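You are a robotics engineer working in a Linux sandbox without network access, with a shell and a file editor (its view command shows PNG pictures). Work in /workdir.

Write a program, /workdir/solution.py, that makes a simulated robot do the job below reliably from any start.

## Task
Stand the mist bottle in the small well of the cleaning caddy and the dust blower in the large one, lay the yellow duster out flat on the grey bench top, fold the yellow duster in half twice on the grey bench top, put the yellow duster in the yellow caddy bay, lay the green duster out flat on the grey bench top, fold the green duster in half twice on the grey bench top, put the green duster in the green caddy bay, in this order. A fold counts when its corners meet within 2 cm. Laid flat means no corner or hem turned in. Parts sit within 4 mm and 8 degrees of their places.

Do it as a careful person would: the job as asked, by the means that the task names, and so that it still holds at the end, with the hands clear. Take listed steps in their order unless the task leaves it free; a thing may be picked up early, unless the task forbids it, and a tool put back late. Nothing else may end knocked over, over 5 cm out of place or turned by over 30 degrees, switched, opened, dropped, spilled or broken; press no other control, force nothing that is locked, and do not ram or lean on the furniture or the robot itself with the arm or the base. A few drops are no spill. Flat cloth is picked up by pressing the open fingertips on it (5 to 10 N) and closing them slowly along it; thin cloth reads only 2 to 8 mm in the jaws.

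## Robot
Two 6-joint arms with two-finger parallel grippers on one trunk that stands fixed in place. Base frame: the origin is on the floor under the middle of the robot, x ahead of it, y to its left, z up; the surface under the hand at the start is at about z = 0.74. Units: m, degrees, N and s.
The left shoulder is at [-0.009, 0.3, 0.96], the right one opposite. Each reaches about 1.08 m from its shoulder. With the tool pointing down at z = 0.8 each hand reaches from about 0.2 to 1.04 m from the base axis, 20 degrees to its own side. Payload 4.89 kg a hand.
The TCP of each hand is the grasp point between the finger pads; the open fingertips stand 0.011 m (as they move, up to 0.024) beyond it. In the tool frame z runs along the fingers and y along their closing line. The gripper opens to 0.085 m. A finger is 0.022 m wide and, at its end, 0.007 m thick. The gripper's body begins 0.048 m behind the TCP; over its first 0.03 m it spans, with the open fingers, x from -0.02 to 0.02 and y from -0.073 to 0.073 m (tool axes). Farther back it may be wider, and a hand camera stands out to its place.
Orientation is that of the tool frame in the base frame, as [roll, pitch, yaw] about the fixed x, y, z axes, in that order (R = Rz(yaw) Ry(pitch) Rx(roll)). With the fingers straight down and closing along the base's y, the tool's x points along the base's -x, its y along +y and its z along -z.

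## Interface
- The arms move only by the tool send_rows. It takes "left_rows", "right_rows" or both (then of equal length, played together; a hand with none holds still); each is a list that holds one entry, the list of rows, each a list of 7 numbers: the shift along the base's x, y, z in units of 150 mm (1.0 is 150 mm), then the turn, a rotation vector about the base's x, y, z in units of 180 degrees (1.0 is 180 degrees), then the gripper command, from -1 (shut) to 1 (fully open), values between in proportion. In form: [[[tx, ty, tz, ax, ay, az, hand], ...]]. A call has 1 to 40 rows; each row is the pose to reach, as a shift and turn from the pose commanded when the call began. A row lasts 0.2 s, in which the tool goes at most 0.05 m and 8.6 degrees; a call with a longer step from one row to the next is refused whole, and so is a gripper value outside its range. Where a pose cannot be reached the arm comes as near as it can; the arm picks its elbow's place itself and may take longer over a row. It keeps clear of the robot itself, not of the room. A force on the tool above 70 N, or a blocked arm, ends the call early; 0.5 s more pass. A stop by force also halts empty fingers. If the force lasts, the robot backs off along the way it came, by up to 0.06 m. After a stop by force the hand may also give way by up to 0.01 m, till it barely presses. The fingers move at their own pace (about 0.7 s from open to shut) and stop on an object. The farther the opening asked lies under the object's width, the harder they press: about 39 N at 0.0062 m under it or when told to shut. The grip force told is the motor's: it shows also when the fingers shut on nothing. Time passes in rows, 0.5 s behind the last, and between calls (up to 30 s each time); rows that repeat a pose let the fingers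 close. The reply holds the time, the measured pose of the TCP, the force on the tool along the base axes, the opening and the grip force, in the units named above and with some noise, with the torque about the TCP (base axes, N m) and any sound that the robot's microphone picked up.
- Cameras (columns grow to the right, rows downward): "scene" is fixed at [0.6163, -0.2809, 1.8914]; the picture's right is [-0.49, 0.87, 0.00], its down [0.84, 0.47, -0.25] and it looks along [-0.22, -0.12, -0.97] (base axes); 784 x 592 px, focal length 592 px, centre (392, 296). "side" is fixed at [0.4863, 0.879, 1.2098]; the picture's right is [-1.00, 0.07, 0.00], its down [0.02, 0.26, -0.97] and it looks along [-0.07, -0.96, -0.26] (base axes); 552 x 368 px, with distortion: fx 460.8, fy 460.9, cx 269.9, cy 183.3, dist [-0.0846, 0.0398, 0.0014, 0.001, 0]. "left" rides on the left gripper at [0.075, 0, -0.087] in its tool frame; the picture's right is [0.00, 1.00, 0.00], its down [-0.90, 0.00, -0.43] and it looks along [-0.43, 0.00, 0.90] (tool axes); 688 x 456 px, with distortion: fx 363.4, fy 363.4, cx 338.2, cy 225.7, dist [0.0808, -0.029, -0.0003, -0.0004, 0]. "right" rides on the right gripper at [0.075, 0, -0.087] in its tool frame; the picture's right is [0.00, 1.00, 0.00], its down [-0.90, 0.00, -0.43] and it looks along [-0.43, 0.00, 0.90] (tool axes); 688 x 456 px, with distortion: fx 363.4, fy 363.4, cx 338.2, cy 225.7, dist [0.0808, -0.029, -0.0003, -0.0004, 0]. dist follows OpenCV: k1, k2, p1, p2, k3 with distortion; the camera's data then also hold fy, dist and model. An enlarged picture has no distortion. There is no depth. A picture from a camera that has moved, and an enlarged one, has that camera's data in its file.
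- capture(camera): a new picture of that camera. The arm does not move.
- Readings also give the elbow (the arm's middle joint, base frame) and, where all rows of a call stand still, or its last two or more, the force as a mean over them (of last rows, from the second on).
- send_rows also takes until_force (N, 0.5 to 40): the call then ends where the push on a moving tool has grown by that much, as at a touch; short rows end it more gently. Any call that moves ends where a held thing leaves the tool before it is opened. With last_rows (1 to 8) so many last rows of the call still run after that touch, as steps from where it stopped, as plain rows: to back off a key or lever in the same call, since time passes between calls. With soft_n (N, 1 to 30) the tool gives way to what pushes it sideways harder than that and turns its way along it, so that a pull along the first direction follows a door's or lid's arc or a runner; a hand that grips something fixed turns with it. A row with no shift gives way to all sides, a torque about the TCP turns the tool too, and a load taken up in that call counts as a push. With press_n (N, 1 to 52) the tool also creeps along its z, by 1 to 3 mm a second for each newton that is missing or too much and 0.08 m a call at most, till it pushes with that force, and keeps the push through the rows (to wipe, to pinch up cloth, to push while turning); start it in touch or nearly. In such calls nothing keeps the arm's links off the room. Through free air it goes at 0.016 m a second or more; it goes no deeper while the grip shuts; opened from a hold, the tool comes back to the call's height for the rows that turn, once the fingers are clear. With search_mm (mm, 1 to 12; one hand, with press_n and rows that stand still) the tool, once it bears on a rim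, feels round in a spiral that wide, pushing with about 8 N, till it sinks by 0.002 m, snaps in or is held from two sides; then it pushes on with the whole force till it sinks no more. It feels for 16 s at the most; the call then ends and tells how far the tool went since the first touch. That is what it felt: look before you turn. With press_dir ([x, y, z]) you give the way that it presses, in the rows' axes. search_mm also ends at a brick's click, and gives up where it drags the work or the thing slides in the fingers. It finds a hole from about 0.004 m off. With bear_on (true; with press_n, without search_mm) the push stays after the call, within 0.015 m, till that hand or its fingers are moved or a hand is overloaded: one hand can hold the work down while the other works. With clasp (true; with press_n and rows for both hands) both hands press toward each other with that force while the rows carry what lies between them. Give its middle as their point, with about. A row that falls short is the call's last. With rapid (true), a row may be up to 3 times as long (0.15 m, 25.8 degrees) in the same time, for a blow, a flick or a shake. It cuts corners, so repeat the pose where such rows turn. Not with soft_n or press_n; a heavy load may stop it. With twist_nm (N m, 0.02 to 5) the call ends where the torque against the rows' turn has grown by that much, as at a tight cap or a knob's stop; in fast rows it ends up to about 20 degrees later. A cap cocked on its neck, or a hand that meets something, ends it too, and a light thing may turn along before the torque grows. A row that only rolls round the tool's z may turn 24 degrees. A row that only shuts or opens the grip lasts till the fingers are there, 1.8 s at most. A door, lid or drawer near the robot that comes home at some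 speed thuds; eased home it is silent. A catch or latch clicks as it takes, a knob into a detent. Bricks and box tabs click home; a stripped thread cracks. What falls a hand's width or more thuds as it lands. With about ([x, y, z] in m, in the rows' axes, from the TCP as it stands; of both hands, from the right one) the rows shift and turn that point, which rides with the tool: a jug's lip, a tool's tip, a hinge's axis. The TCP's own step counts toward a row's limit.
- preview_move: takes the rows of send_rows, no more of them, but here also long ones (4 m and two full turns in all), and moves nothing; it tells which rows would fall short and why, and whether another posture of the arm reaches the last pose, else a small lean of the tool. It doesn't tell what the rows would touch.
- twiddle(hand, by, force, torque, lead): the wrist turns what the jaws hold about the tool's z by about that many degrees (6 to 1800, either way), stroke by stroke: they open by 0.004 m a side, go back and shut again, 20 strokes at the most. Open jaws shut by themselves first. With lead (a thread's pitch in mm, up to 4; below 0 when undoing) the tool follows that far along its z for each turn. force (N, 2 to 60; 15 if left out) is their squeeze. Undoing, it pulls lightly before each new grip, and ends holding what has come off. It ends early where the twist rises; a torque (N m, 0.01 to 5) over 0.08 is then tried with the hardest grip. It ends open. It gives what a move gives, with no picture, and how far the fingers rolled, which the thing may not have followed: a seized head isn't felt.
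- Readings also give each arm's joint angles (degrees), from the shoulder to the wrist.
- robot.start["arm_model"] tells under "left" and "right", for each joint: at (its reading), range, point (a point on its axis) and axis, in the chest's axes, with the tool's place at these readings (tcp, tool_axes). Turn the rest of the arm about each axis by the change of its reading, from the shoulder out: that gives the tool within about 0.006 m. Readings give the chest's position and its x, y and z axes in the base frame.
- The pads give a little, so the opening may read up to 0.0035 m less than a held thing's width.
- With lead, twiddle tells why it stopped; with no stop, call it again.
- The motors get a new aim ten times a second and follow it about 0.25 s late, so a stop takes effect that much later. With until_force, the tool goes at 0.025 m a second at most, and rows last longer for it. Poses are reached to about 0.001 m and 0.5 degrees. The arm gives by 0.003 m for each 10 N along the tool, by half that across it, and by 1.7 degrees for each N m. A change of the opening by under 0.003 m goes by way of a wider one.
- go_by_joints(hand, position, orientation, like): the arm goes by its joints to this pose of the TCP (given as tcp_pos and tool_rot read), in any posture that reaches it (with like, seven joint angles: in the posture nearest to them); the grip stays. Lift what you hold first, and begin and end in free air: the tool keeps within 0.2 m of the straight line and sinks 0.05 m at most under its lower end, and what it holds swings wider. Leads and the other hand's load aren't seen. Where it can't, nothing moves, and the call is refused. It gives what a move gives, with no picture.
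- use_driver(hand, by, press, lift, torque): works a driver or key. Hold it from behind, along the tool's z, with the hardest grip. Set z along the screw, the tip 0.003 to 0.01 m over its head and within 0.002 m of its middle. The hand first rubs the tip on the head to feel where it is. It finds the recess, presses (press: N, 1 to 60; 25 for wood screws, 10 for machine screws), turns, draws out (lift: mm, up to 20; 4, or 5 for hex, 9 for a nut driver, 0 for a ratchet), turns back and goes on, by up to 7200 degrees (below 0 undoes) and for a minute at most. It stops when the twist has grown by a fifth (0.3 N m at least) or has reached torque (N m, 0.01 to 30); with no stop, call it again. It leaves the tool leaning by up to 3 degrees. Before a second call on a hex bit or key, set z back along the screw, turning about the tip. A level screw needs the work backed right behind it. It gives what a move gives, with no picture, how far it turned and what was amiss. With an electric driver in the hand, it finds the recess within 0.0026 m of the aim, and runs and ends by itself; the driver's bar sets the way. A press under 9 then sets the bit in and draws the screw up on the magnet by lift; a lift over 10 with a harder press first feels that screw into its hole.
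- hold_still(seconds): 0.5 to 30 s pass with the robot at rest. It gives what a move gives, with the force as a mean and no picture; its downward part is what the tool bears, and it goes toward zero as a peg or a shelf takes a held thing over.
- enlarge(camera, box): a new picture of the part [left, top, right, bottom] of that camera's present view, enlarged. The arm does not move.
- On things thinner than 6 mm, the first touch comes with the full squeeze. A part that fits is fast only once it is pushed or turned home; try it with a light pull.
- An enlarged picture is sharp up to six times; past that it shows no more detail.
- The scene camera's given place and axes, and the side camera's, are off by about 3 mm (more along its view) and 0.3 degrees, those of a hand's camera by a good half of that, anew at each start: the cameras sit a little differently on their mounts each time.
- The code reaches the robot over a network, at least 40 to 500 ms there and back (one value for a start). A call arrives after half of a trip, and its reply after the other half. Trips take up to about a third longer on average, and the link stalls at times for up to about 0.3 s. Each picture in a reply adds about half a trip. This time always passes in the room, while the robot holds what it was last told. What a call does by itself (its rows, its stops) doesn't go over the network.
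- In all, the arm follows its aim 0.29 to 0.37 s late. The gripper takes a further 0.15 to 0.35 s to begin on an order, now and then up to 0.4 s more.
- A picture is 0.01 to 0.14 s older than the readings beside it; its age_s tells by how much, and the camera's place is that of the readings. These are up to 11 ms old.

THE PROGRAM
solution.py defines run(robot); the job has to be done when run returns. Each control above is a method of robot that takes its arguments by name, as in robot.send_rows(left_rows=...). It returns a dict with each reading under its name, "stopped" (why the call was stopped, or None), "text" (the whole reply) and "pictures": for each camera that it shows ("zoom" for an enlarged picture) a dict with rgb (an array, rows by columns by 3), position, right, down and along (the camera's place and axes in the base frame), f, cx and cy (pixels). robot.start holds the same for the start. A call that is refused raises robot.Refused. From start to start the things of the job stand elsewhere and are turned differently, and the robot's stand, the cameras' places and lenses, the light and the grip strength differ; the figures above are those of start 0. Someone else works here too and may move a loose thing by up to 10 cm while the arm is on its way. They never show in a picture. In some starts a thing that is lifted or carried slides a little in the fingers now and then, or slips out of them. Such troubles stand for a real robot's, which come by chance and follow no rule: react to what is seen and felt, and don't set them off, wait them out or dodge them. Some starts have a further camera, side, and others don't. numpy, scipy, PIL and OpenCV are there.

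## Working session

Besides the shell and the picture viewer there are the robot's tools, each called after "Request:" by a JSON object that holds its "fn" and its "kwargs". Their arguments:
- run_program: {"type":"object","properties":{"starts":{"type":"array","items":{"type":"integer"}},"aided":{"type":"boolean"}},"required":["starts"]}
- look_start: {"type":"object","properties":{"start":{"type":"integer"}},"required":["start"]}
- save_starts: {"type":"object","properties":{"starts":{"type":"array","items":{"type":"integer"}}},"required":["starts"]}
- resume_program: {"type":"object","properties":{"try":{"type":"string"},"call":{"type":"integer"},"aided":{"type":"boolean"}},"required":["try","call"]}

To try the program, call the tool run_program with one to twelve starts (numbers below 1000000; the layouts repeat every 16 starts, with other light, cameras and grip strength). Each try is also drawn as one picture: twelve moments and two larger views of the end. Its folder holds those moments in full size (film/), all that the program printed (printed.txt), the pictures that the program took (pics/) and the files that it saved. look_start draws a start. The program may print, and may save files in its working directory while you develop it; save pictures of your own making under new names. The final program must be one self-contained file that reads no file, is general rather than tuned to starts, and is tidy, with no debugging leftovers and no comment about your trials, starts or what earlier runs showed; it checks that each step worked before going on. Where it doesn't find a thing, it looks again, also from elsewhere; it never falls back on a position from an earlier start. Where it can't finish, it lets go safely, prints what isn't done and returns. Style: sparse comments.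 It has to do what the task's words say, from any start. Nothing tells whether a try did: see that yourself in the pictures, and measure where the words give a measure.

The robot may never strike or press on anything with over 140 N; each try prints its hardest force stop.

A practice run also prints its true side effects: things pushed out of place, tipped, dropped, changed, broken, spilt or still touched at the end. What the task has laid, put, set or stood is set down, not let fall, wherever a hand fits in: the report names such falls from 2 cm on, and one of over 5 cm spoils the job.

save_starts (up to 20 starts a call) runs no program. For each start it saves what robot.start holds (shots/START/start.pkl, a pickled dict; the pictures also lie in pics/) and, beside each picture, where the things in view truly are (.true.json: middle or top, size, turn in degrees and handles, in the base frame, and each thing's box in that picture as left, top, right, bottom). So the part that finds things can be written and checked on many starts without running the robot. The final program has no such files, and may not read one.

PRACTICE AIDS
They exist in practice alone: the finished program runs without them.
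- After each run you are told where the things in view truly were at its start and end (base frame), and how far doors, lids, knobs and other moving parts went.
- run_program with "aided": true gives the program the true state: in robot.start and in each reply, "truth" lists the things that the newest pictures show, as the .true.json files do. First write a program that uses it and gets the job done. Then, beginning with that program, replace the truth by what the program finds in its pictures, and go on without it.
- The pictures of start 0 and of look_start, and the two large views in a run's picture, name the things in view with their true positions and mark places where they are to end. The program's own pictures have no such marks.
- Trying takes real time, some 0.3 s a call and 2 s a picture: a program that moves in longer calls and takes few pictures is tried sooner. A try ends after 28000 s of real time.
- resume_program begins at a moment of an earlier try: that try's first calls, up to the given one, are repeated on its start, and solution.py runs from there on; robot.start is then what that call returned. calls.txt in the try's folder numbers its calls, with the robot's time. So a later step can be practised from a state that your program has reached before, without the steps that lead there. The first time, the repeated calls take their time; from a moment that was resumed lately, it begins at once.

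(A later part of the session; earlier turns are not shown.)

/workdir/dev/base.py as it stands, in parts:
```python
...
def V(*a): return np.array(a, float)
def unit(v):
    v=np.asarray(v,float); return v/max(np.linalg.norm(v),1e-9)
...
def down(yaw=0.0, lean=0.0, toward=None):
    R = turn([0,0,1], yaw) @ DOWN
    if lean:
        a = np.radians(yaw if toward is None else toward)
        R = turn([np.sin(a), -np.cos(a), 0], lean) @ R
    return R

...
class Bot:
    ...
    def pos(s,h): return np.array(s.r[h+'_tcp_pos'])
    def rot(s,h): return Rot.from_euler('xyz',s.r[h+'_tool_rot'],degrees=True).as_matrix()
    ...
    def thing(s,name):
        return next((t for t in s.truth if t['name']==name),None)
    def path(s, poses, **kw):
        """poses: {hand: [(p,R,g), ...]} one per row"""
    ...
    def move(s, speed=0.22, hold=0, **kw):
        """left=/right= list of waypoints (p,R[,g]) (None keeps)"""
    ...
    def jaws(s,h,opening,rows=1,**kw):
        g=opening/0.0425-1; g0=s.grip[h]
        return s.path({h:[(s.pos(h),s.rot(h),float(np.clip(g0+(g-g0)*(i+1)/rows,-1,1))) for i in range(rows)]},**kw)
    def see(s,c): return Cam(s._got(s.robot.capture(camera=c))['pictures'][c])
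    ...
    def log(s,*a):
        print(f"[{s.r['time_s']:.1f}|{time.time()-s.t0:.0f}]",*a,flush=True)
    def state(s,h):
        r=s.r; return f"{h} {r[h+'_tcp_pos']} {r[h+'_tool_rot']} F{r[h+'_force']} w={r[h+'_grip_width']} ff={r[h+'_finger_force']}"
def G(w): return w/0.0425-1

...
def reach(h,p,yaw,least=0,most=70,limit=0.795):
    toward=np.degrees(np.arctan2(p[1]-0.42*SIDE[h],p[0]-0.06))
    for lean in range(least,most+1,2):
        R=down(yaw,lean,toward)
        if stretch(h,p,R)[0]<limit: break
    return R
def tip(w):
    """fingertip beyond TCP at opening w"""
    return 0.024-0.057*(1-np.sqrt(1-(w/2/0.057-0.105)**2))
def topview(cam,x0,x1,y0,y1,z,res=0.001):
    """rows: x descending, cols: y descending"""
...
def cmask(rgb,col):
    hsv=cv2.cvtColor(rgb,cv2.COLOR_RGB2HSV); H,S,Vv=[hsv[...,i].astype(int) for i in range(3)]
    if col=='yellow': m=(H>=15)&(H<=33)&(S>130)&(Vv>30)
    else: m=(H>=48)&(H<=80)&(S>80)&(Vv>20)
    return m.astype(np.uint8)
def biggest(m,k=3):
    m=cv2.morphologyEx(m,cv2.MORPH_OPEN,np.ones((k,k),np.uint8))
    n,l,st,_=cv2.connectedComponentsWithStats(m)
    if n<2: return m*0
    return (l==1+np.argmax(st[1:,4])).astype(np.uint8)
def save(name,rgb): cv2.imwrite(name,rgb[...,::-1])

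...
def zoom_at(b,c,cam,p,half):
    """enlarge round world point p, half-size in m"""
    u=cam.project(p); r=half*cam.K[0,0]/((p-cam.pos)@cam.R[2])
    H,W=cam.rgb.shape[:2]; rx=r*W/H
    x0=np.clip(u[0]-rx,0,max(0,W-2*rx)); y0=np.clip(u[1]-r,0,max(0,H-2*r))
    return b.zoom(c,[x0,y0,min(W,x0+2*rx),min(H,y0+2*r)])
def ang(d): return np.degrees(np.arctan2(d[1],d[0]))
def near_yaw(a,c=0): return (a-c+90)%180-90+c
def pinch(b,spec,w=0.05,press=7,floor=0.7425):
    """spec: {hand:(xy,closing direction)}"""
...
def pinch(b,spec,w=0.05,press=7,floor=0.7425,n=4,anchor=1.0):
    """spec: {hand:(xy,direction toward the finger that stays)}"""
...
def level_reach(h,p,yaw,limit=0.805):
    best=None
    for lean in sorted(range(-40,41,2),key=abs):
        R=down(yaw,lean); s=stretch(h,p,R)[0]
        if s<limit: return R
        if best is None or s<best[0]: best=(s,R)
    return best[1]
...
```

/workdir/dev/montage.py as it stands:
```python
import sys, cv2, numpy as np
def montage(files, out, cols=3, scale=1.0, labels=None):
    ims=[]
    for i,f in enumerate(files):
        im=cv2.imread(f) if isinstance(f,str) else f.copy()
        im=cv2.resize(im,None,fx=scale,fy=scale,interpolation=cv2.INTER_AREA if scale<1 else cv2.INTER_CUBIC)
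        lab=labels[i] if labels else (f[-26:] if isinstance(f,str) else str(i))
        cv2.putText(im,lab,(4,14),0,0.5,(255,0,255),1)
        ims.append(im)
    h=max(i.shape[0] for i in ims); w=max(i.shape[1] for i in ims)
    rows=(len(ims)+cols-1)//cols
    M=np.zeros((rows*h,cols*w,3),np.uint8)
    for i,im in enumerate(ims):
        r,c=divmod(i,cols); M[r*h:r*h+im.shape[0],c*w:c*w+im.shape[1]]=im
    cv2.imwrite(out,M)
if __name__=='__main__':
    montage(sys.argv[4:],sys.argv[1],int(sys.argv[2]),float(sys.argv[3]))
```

Request:
{"fn": "resume_program", "kwargs": {"try": "005_start17", "call": 40, "aided": true}}

```text
start 17: the program ran to its end; ended at 128 s after 27 calls; force stops 0; side effects: none; picture: runs/008_start17/film.png
truly, at the start (base frame, m): mist bottle middle [0.609, 0.066, 0.796], turned -149.0 degrees; dust blower middle [0.565, -0.307, 0.799], turned -22.0 degrees; yellow duster middle [0.36, -0.687, 0.765]; grey bench top top [0.598, -0.177, 0.74], turned -90.0 degrees; yellow caddy bay top [0.535, -0.142, 0.744], turned -90.0 degrees; green duster middle [0.517, -0.659, 0.762]; green caddy bay top [0.342, -0.142, 0.744], turned -90.0 degrees; cloth tub middle [0.446, -0.666, 0.765], turned -80.0 degrees; cleaning caddy middle [0.438, -0.105, 0.753], turned -90.0 degrees
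truly, at the end (base frame, m): mist bottle middle [0.609, 0.066, 0.796], turned -149.0 degrees; dust blower middle [0.565, -0.307, 0.799], turned -22.0 degrees; yellow duster middle [0.71, -0.168, 0.746]; grey bench top top [0.598, -0.177, 0.74], turned -90.0 degrees; yellow caddy bay top [0.535, -0.142, 0.744], turned -90.0 degrees; green duster middle [0.516, -0.66, 0.761]; green caddy bay top [0.342, -0.142, 0.744], turned -90.0 degrees; teal t-shirt middle [0.557, 0.375, 0.774]; wash basket middle [0.46, 0.382, 0.775], turned -90.0 degrees; teal t-shirt middle [0.363, 0.39, 0.774]; cleaning caddy middle [0.438, -0.105, 0.753], turned -90.0 degrees
```

```bash
cd /workdir; d=$(ls -d runs/* | tail -1); echo $d; cut -c1-250 $d/log.txt; python3 dev/montage.py /tmp/m.png 4 0.6 $(ls $d/pics/*.png | tail -11 | head -9) $d/a.png
```

```text
runs/008_start17
[101.6|9|c3] pressed left [0.9186, -0.0506, 0.7646] [180.0, 24.0, 113.7] F[-0.7, 1.7, 9.1] w=0.051 ff=1.3
[101.6|9|c3] pressed right [0.7244, -0.1434, 0.7619] [179.9, 0.1, 114.1] F[-0.8, 0.9, 12.0] w=0.0509 ff=2.8
[104.4|17|c4] pinched left [0.8961, -0.0596, 0.7676] [179.6, 24.0, 113.9] F[0.4, -0.7, 8.5] w=0.0026 ff=44.0
[104.4|17|c4] pinched right [0.747, -0.1338, 0.7656] [179.9, 0.2, 114.1] F[-1.0, -1.2, 8.9] w=0.003 ff=44.0
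[106.0|24|c7] left [0.8941, -0.06, 0.7912] [179.9, 23.7, 114.0] F[-0.8, 0.2, -0.3] w=0.0026 ff=43.4 right [0.7464, -0.1326, 0.7913] [180.0, 0.2, 114.1] F[0.4, 0.4, 0.1] w=0.003 ff=43.9
[109.0|34|c8] left [0.7996, -0.0354, 1.0802] [-174.5, 8.6, -179.8] F[-0.1, -2.5, -0.9] w=0.0026 ff=43.6 right [0.7992, -0.2051, 1.0806] [-179.9, -0.2, 179.5] F[0.3, 2.9, 0.1] w=0.003 ff=44.0
[111.0|44|c12] 0.18 [0.73, -4.84, -0.09] [-0.44, 5.04, -0.22]
[121.7|84|c22] left [0.6682, -0.0044, 0.7662] [179.8, -0.2, 179.5] F[0.0, -1.3, -0.3] w=0.05 ff=1.0 right [0.6705, -0.2371, 0.767] [180.0, 0.1, 179.7] F[-0.1, 1.3, -0.3] w=0.0498 ff=0.0
[127.9|93|c27] a ([[0.641, -0.284, 0.749], [0.801, -0.305, 0.754], [0.845, -0.049, 0.742], [0.633, -0.02, 0.75]], 0.771)
```

View /tmp/m.png

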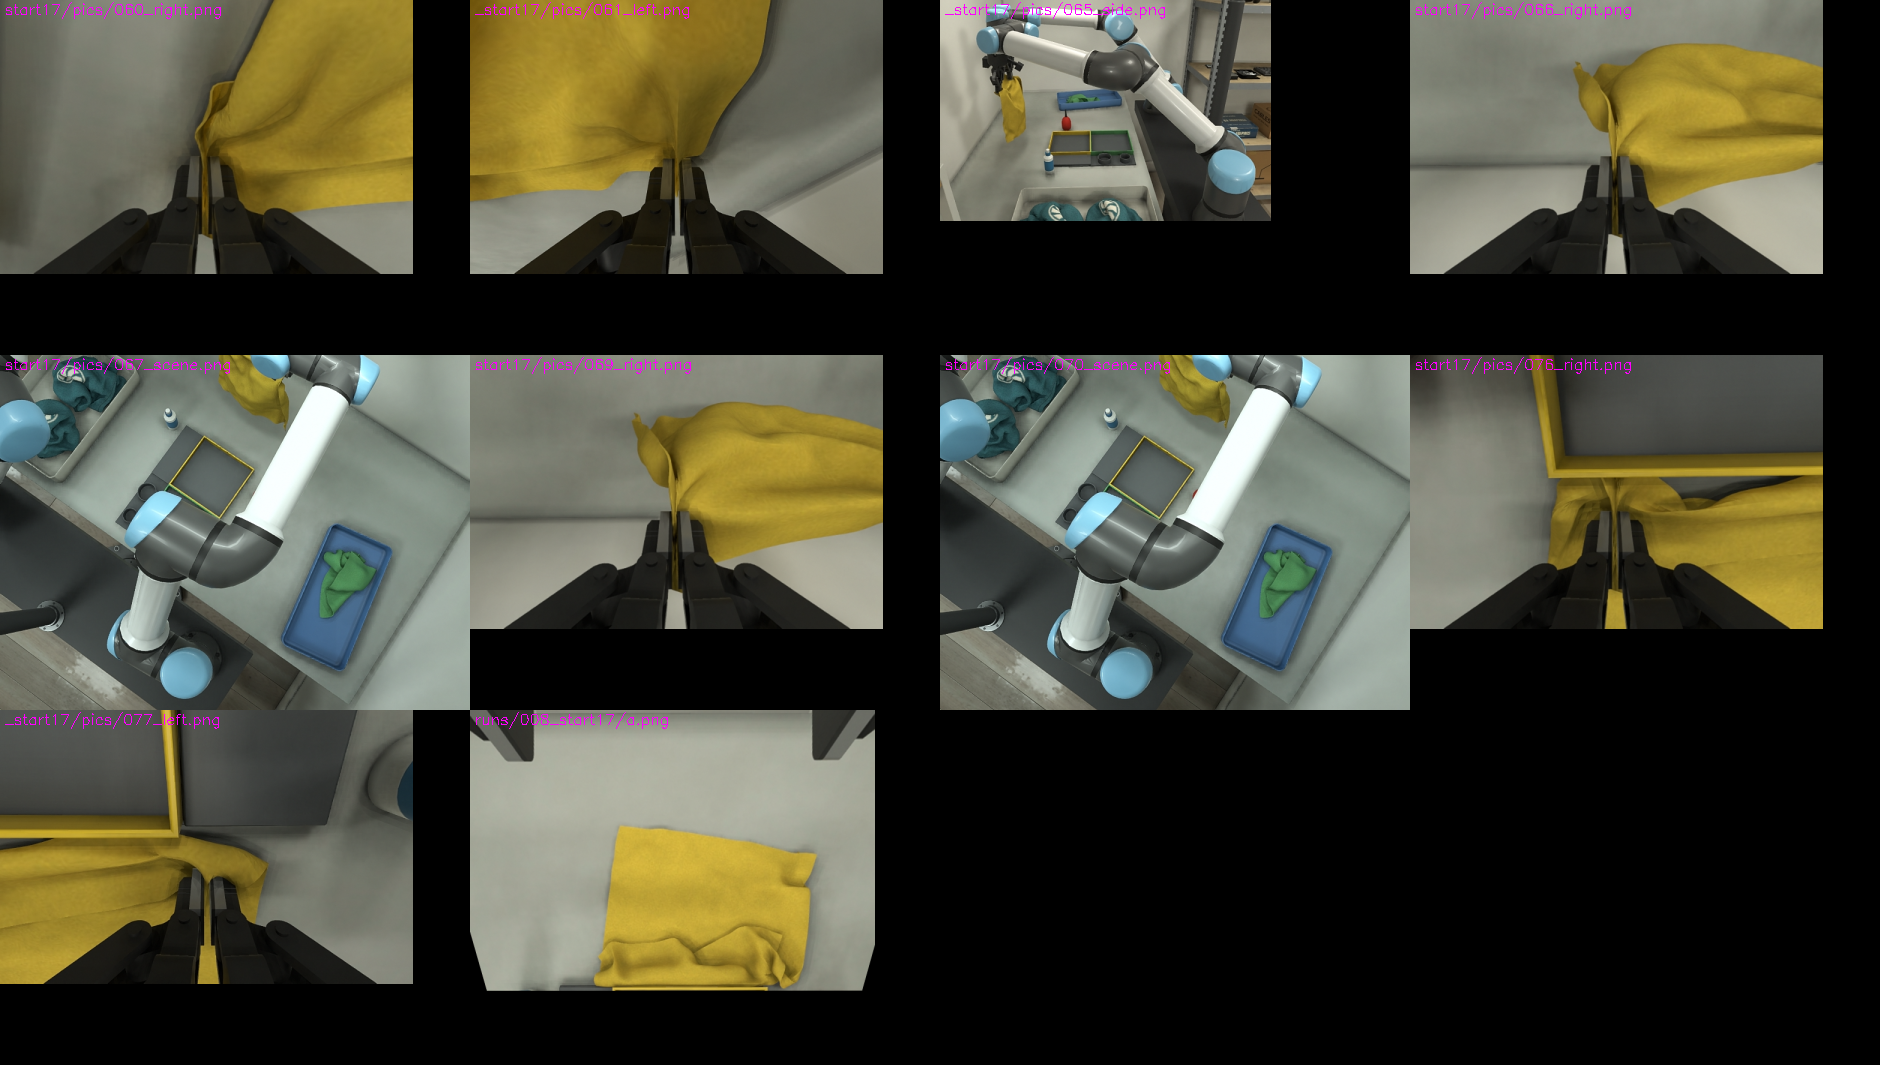

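```bash
cd /workdir; cat >> dev/base.py <<'E'

def close_look(b,h,p,name,half=0.07,z=0.9):
    v=V(p[0]-0.03,p[1],z)
    b.move(**{h:[(b.pos(h)*V(1,1,0)+V(0,0,max(b.pos(h)[2],0.81)),None),(v,reach(h,v,0),1)]},hold=1)
    cam=b.see(h); c=zoom_at(b,h,cam,V(p[0],p[1],0.742),half*1.1)
    im,P=topview(c,p[0]-half,p[0]+half,p[1]-half,p[1]+half,0.742,half/200); save(name+'.png',im)
    t=b.thing('yellow duster'); b.log(name,t and (t['corners'],t['top_z']))
    return im,P
def tip_of(im,P,d,col='yellow'):
    m=biggest(cmask(im,col)); pts=P[m>0]; return pts[np.argmax(pts@d)]
def unpinch(b,spec,w=0.05,press=4,n=8,anchor=1.0):
    b.path({h:[(b.pos(h),b.rot(h),-1)]*2 for h in spec},press_n=press)
    b.path({h:[(b.pos(h)-unit(d)*anchor*w/2*i/n,b.rot(h),G(w*i/n)) for i in range(1,n+1)] for h,d in spec.items()},press_n=press)
    for h in spec: b.log('unpinched',b.state(h))
E
cat > solution.py <<'E'
import sys; sys.path.insert(0,'/workdir/dev')
from base import *
def run(robot):
    b=Bot(robot); h='right'
    B=V(0.955,-0.055,0); C=V(0.70,-0.168,0); e=unit(B-C); A=V(0.85,0.07,0); f=unit(B-A)
    b.move(left=[(V(.6,.3,1.05),down(0))])
    c=V(0.915,-0.045,0); out=unit(e+f)
    im,P=close_look(b,h,c,'a0')
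    def cycle(k,p,d,w,rev):
        pinch(b,{h:(p,d)},w=w); q=b.pos(h)
        save(f'p{k}.png',b.see(h).rgb)
        b.move(right=[(q+V(0,0,0.04),None),(q+V(0,0,0.002),None)],speed=0.1); b.log(b.state(h))
        if rev: unpinch(b,{h:d},w=w)
        else:
            b.move(right=[(q+V(0,0,0.005),None)]); b.jaws(h,0.04)
        im,P=close_look(b,h,c,f'a{k}'); return tip_of(im,P,out)
    B=cycle(1,B-f*0.032-e*0.013,-f,0.05,True)
    B=cycle(2,B-f*0.012-e*0.015,-f,0.05,True)
    B=cycle(3,B-out*0.022,-out,0.05,True)
    B=cycle(4,B-f*0.032-e*0.013,-f,0.05,False)
E
```

```text
(no output)
```

Request:
{"fn": "resume_program", "kwargs": {"try": "005_start17", "call": 40, "aided": true}}

```text
start 17: the program ran to its end; ended at 162 s after 45 calls; force stops 0; side effects: none; picture: runs/009_start17/film.png
truly, at the start (base frame, m): mist bottle middle [0.609, 0.066, 0.796], turned -149.0 degrees; dust blower middle [0.565, -0.307, 0.799], turned -22.0 degrees; yellow duster middle [0.36, -0.687, 0.765]; grey bench top top [0.598, -0.177, 0.74], turned -90.0 degrees; yellow caddy bay top [0.535, -0.142, 0.744], turned -90.0 degrees; green duster middle [0.517, -0.659, 0.762]; green caddy bay top [0.342, -0.142, 0.744], turned -90.0 degrees; cloth tub middle [0.446, -0.666, 0.765], turned -80.0 degrees; cleaning caddy middle [0.438, -0.105, 0.753], turned -90.0 degrees
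truly, at the end (base frame, m): mist bottle middle [0.609, 0.066, 0.796], turned -149.0 degrees; dust blower middle [0.565, -0.307, 0.799], turned -22.0 degrees; yellow duster middle [0.799, -0.009, 0.751]; grey bench top top [0.598, -0.177, 0.74], turned -90.0 degrees; yellow caddy bay top [0.535, -0.142, 0.744], turned -90.0 degrees; green duster middle [0.516, -0.66, 0.761]; green caddy bay top [0.342, -0.142, 0.744], turned -90.0 degrees; teal t-shirt middle [0.557, 0.375, 0.774]; wash basket middle [0.46, 0.382, 0.775], turned -90.0 degrees; teal t-shirt middle [0.363, 0.39, 0.774]
```

```bash
cd /workdir; d=$(ls -d runs/* | tail -1); echo $d; cut -c1-150 $d/log.txt; python3 dev/montage.py /tmp/m.png 5 0.7 $d/a?.png $d/a0.png $d/p?.png
```

```text
runs/009_start17
[98.4|7|c4] a0 ([[0.704, -0.12, 0.746], [0.702, -0.17, 0.741], [0.949, -0.055, 0.749], [0.803, 0.134, 0.753]], 0.781)
[102.4|12|c6] pressed right [0.9212, -0.0373, 0.7634] [-179.8, 8.4, -139.5] F[-1.7, -0.2, 11.1] w=0.0507 ff=1.8
[105.2|20|c7] pinched right [0.9058, -0.0191, 0.767] [-179.4, 8.3, -139.4] F[0.9, -0.8, 8.0] w=0.005 ff=9.4
[107.9|27|c8] tightened right [0.9055, -0.0188, 0.7703] [-179.5, 8.3, -139.4] F[-0.3, 1.5, 3.2] w=0.0018 ff=43.9
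[109.9|33|c10] right [0.9044, -0.0181, 0.7698] [-179.9, 8.6, -139.5] F[-0.5, -0.8, 10.9] w=0.0018 ff=43.6
[113.5|42|c12] unpinched right [0.9207, -0.0364, 0.7634] [-179.9, 8.1, -139.7] F[0.2, 1.3, 3.3] w=0.0507 ff=0.4
[116.1|46|c15] a1 ([[0.745, 0.064, 0.752], [0.714, -0.172, 0.741], [0.955, -0.049, 0.745], [0.803, 0.133, 0.753]], 0.777)
[120.0|51|c17] pressed right [0.9336, -0.047, 0.7625] [179.8, 10.1, -140.1] F[-2.0, -0.6, 9.9] w=0.0499 ff=1.5
[122.8|58|c18] pinched right [0.9175, -0.0286, 0.7658] [179.9, 10.4, -140.1] F[2.1, 0.1, 5.8] w=0.0023 ff=43.7
[124.8|64|c20] right [0.9168, -0.0275, 0.7658] [179.9, 10.3, -140.1] F[0.5, -0.2, 4.4] w=0.0023 ff=43.9
[128.4|73|c22] unpinched right [0.9322, -0.0466, 0.7625] [179.7, 9.9, -140.1] F[0.0, 0.5, 1.5] w=0.0502 ff=0.0
[131.0|78|c25] a2 ([[0.711, -0.124, 0.75], [0.718, -0.173, 0.741], [0.94, -0.047, 0.743], [0.803, 0.133, 0.753]], 0.777)
[136.0|84|c27] pressed right [0.9262, -0.0275, 0.7637] [179.9, 17.8, -103.0] F[-1.8, -1.2, 11.3] w=0.0508 ff=2.4
[138.8|92|c28] pinched right [0.9023, -0.0225, 0.7674] [-179.7, 17.9, -103.0] F[1.8, -0.9, 7.9] w=0.0019 ff=43.8
[140.8|98|c30] right [0.9017, -0.0229, 0.7672] [-180.0, 17.9, -103.0] F[-0.9, 0.7, 3.9] w=0.0019 ff=43.7
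[144.4|106|c32] unpinched right [0.9257, -0.0282, 0.765] [179.9, 17.9, -103.0] F[1.4, -0.8, 0.3] w=0.0505 ff=0.1
[147.8|111|c35] a3 ([[0.711, -0.124, 0.75], [0.716, -0.173, 0.741], [0.944, -0.044, 0.741], [0.803, 0.133, 0.753]], 0.777)
[151.8|117|c37] pressed right [0.9103, -0.026, 0.7627] [180.0, 8.0, -139.9] F[-1.0, -0.6, 9.9] w=0.0508 ff=1.9
[154.6|125|c38] pinched right [0.8939, -0.008, 0.7664] [-179.6, 8.1, -139.8] F[0.6, -0.6, 6.0] w=0.0025 ff=43.8
[156.6|131|c40] right [0.8931, -0.0081, 0.7665] [-179.7, 8.1, -139.8] F[-0.1, -0.3, 4.8] w=0.0025 ff=43.4
[161.6|142|c45] a4 ([[0.72, -0.174, 0.741], [0.788, -0.158, 0.741], [0.91, 0.028, 0.741], [0.763, 0.121, 0.757]], 0.778)
```

View /tmp/m.png

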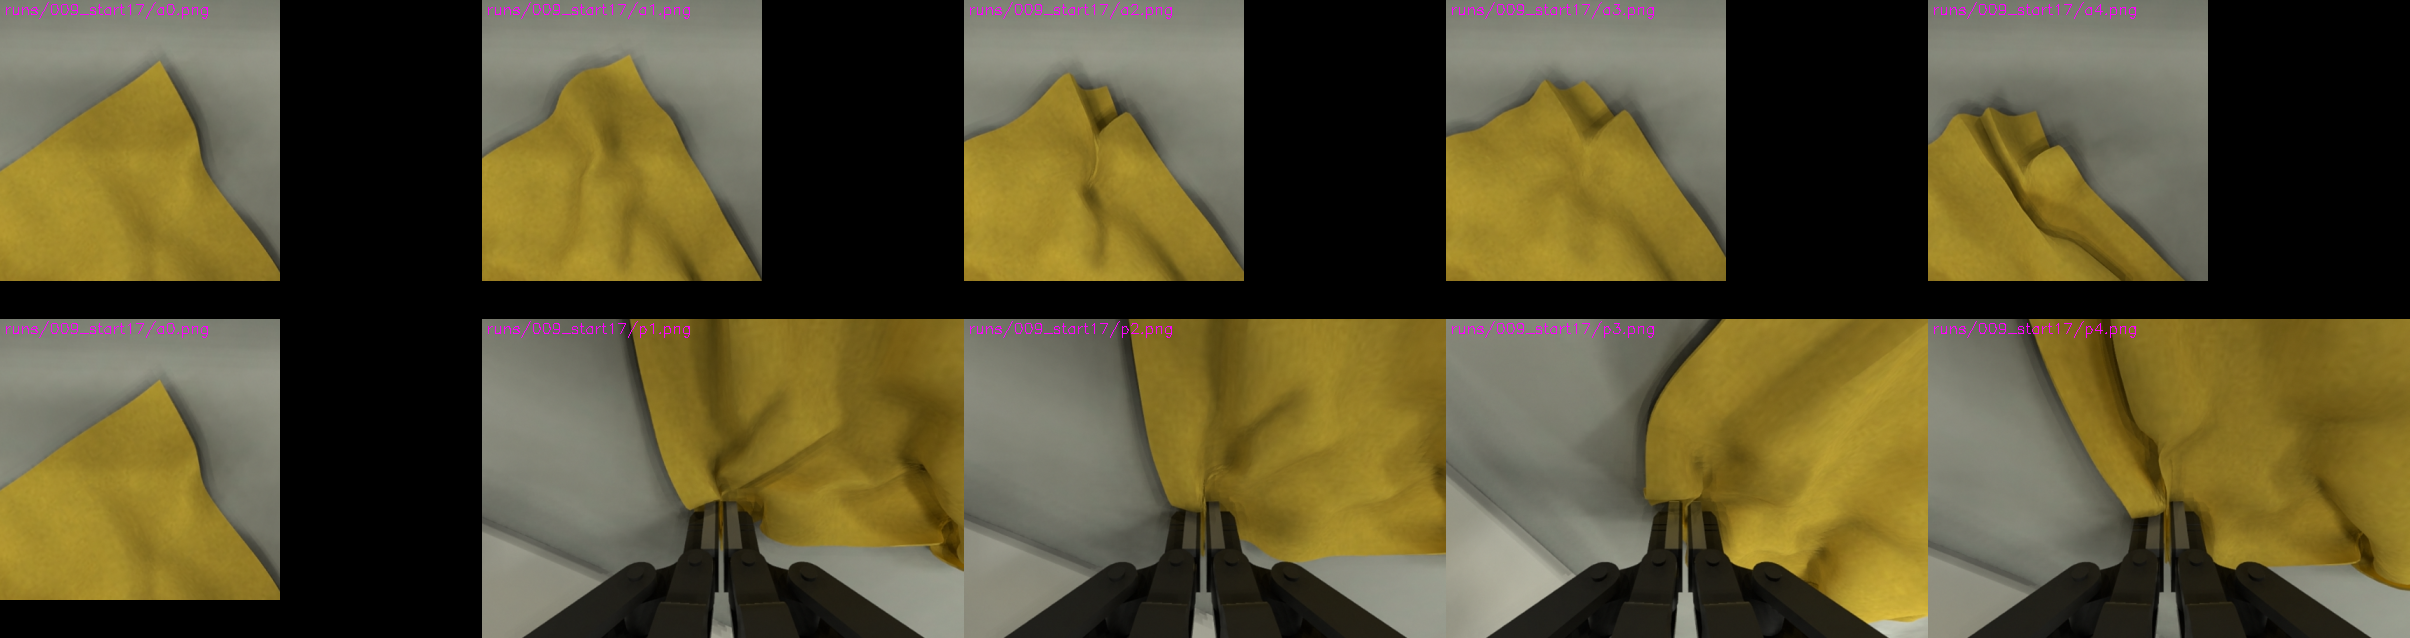

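```bash
cd /workdir; cat >> dev/base.py <<'E'

def touch_pose(h,p,yaw,w,floor=0.7425,R=None):
    if R is None: R=level_reach(h,V(p[0],p[1],floor+tip(w)),yaw)
    return V(p[0],p[1],floor)-R[:,2]*tip(w)+V(0,0,0.011*abs(R[2,0])),R,G(w)
def spread(b,h,p,d,w1=0.08,press=6,w0=0.0,n=12,floor=0.7425):
    d=unit(d); yaw=near_yaw(ang(d)-90); R=level_reach(h,V(*(p+d*w1/2)[:2],0.76),yaw)
    t=touch_pose(h,p,yaw,w0,floor,R)
    b.move(**{h:[(b.pos(h)*V(1,1,0)+V(0,0,max(b.pos(h)[2],0.8)),None),(t[0]+V(0,0,0.05),R,G(w0)),(t[0]+V(0,0,0.01),R)]})
    b.path({h:[t]*3},press_n=press); b.log('pressed',b.state(h))
    off=b.pos(h)-t[0]; off[:2]=0
    ps=[touch_pose(h,p+d*(w-w0)/2,yaw,w,floor,R) for w in np.linspace(w0,w1,n+1)[1:]]
    b.path({h:[(q+off,R,g) for q,R,g in ps]},press_n=press); b.log('spread',b.state(h))
def slide(b,h,p,q,press=4,w=0.0,speed=0.05,yaw=None,floor=0.7425):
    if yaw is None: yaw=near_yaw(ang(q-p)-90)
    R=level_reach(h,V(max(p[0],q[0]),(p[1]+q[1])/2,0.765),yaw)
    t=touch_pose(h,p,yaw,w,floor,R)
    b.move(**{h:[(b.pos(h)*V(1,1,0)+V(0,0,max(b.pos(h)[2],0.8)),None),(t[0]+V(0,0,0.05),R,G(w)),(t[0]+V(0,0,0.012),R)]})
    b.path({h:[t]*3},press_n=press); b.log('pressed',b.state(h))
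    b.move(**{h:[(b.pos(h)+(q-p)*V(1,1,0),None)]},speed=speed,press_n=press); b.log('slid',b.state(h))
def view(b,name,c=(0.8,-0.05),h='right',stereo=False):
    v=V(c[0]-0.08,c[1],1.08)
    b.move(**{h:[(b.pos(h)*V(1,1,0)+V(0,0,max(b.pos(h)[2],0.82)),None),(v,reach(h,v,0),1)]},hold=1)
    cam=b.see(h); z=zoom_at(b,h,cam,V(c[0],c[1],0.742),0.17)
    im,P=topview(z,c[0]-0.18,c[0]+0.18,c[1]-0.22,c[1]+0.22,0.742,0.0008); save(name+'.png',im)
    t=b.thing('yellow duster'); b.log(name,t and (t['corners'],t['top_z']))
    if stereo:
        for dy in (-0.07,0.07):
            b.move(**{h:[(v+V(0,dy,-0.06),None)]},hold=2); cam=b.see(h)
            zoom_at(b,h,cam,V(c[0],c[1],0.742),0.17); zoom_at(b,h,cam,V(c[0],c[1]-0.08,0.742),0.08)
    return im,P
E
cat > solution.py <<'E'
import sys; sys.path.insert(0,'/workdir/dev')
from base import *
def run(robot):
    b=Bot(robot); h='right'; c=(0.81,-0.02)
    b.move(left=[(V(.6,.35,1.05),down(0))])
    view(b,'a0',c,stereo=True)
    spread(b,h,V(0.77,-0.12,0),V(-0.07,-0.048,0)); view(b,'a1',c)
    spread(b,h,V(0.825,0.065,0),V(0.2,1,0)); view(b,'a2',c)
    slide(b,h,V(0.755,-0.02,0),V(0.83,-0.02,0),press=3); view(b,'a3',c)
    slide(b,h,V(0.83,-0.02,0),V(0.76,-0.02,0),press=8); view(b,'a4',c)
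E
```

```text
(no output)
```

Request:
{"fn": "resume_program", "kwargs": {"try": "005_start17", "call": 40, "aided": true}}

```text
start 17: the program ran to its end; ended at 147 s after 36 calls; force stops 0; side effects: none; picture: runs/010_start17/film.png
truly, at the start (base frame, m): mist bottle middle [0.609, 0.066, 0.796], turned -149.0 degrees; dust blower middle [0.565, -0.307, 0.799], turned -22.0 degrees; yellow duster middle [0.36, -0.687, 0.765]; grey bench top top [0.598, -0.177, 0.74], turned -90.0 degrees; yellow caddy bay top [0.535, -0.142, 0.744], turned -90.0 degrees; green duster middle [0.517, -0.659, 0.762]; green caddy bay top [0.342, -0.142, 0.744], turned -90.0 degrees; cloth tub middle [0.446, -0.666, 0.765], turned -80.0 degrees; cleaning caddy middle [0.438, -0.105, 0.753], turned -90.0 degrees
truly, at the end (base frame, m): mist bottle middle [0.609, 0.066, 0.796], turned -149.0 degrees; dust blower middle [0.565, -0.307, 0.799], turned -22.0 degrees; yellow duster middle [0.77, -0.041, 0.746]; grey bench top top [0.598, -0.177, 0.74], turned -90.0 degrees; yellow caddy bay top [0.535, -0.142, 0.744], turned -90.0 degrees; green duster middle [0.516, -0.66, 0.761]; green caddy bay top [0.342, -0.142, 0.744], turned -90.0 degrees; teal t-shirt middle [0.557, 0.375, 0.774]; wash basket middle [0.46, 0.382, 0.775], turned -90.0 degrees; teal t-shirt middle [0.363, 0.39, 0.774]; cleaning caddy middle [0.438, -0.105, 0.753], turned -90.0 degrees
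```

```bash
cd /workdir; d=$(ls -d runs/* | tail -1); echo $d; cut -c1-150 $d/log.txt; ls $d/pics/*.png | head -9 | tr '\n' ' '; python3 dev/montage.py /tmp/m.png 3 0.9 $d/a?.png
```

```text
runs/010_start17
[97.6|6|c4] a0 ([[0.704, -0.12, 0.746], [0.702, -0.17, 0.741], [0.949, -0.055, 0.749], [0.803, 0.134, 0.753]], 0.781)
[106.8|19|c14] pressed right [0.7703, -0.1194, 0.7649] [179.8, -0.2, 124.6] F[-1.4, 1.0, 12.0] w=0.0 ff=35.5
[110.0|26|c15] spread right [0.7369, -0.1436, 0.7542] [180.0, -0.1, 124.1] F[0.6, 1.6, 5.6] w=0.0805 ff=2.3
[112.8|31|c18] a1 ([[0.708, 0.089, 0.745], [0.657, -0.201, 0.741], [0.925, -0.1, 0.744], [0.793, 0.102, 0.745]], 0.772)
[117.2|36|c20] pressed right [0.8222, 0.0654, 0.7672] [179.9, 8.2, 168.8] F[-0.7, -0.5, 4.8] w=0.0002 ff=33.8
[120.5|43|c21] spread right [0.8312, 0.1048, 0.7564] [-179.8, 7.6, 168.9] F[-0.1, -0.3, 4.5] w=0.0805 ff=2.7
[123.3|48|c24] a2 ([[0.708, 0.09, 0.744], [0.658, -0.201, 0.741], [0.925, -0.1, 0.744], [0.793, 0.102, 0.747]], 0.772)
[128.8|57|c26] pressed right [0.7556, -0.0204, 0.7666] [-179.9, 0.1, 90.1] F[-0.6, -0.1, 7.6] w=0.0 ff=35.5
[131.2|64|c27] slid right [0.8301, -0.02, 0.7669] [-179.7, 0.1, 90.1] F[-1.1, 0.3, 2.8] w=0.0 ff=35.2
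[135.1|71|c30] a3 ([[0.774, 0.092, 0.753], [0.702, -0.18, 0.741], [0.986, -0.126, 0.744], [0.892, 0.086, 0.755]], 0.767)
[140.5|77|c32] pressed right [0.8304, -0.0199, 0.7665] [179.8, -0.1, 90.1] F[-0.7, 0.4, 14.9] w=0.0 ff=35.8
[142.7|83|c33] slid right [0.7613, -0.0203, 0.7666] [179.8, -0.1, 90.1] F[2.1, 0.2, 8.5] w=0.0 ff=35.6
[146.5|90|c36] a4 ([[0.707, 0.091, 0.752], [0.669, -0.204, 0.741], [0.933, -0.104, 0.743], [0.825, 0.088, 0.755]], 0.765)
runs/010_start17/pics/054_right.png runs/010_start17/pics/057_right.png runs/010_start17/pics/059_zoom.png runs/010_start17/pics/061_right.png runs/010_start17/pics/062_zoom.png runs/010_start17/pics/063_zoom.png runs/010_start17/pics/065_right.png runs/010_start17/pics/066_zoom.png runs/010_start17/pics/067_zoom.png 
```

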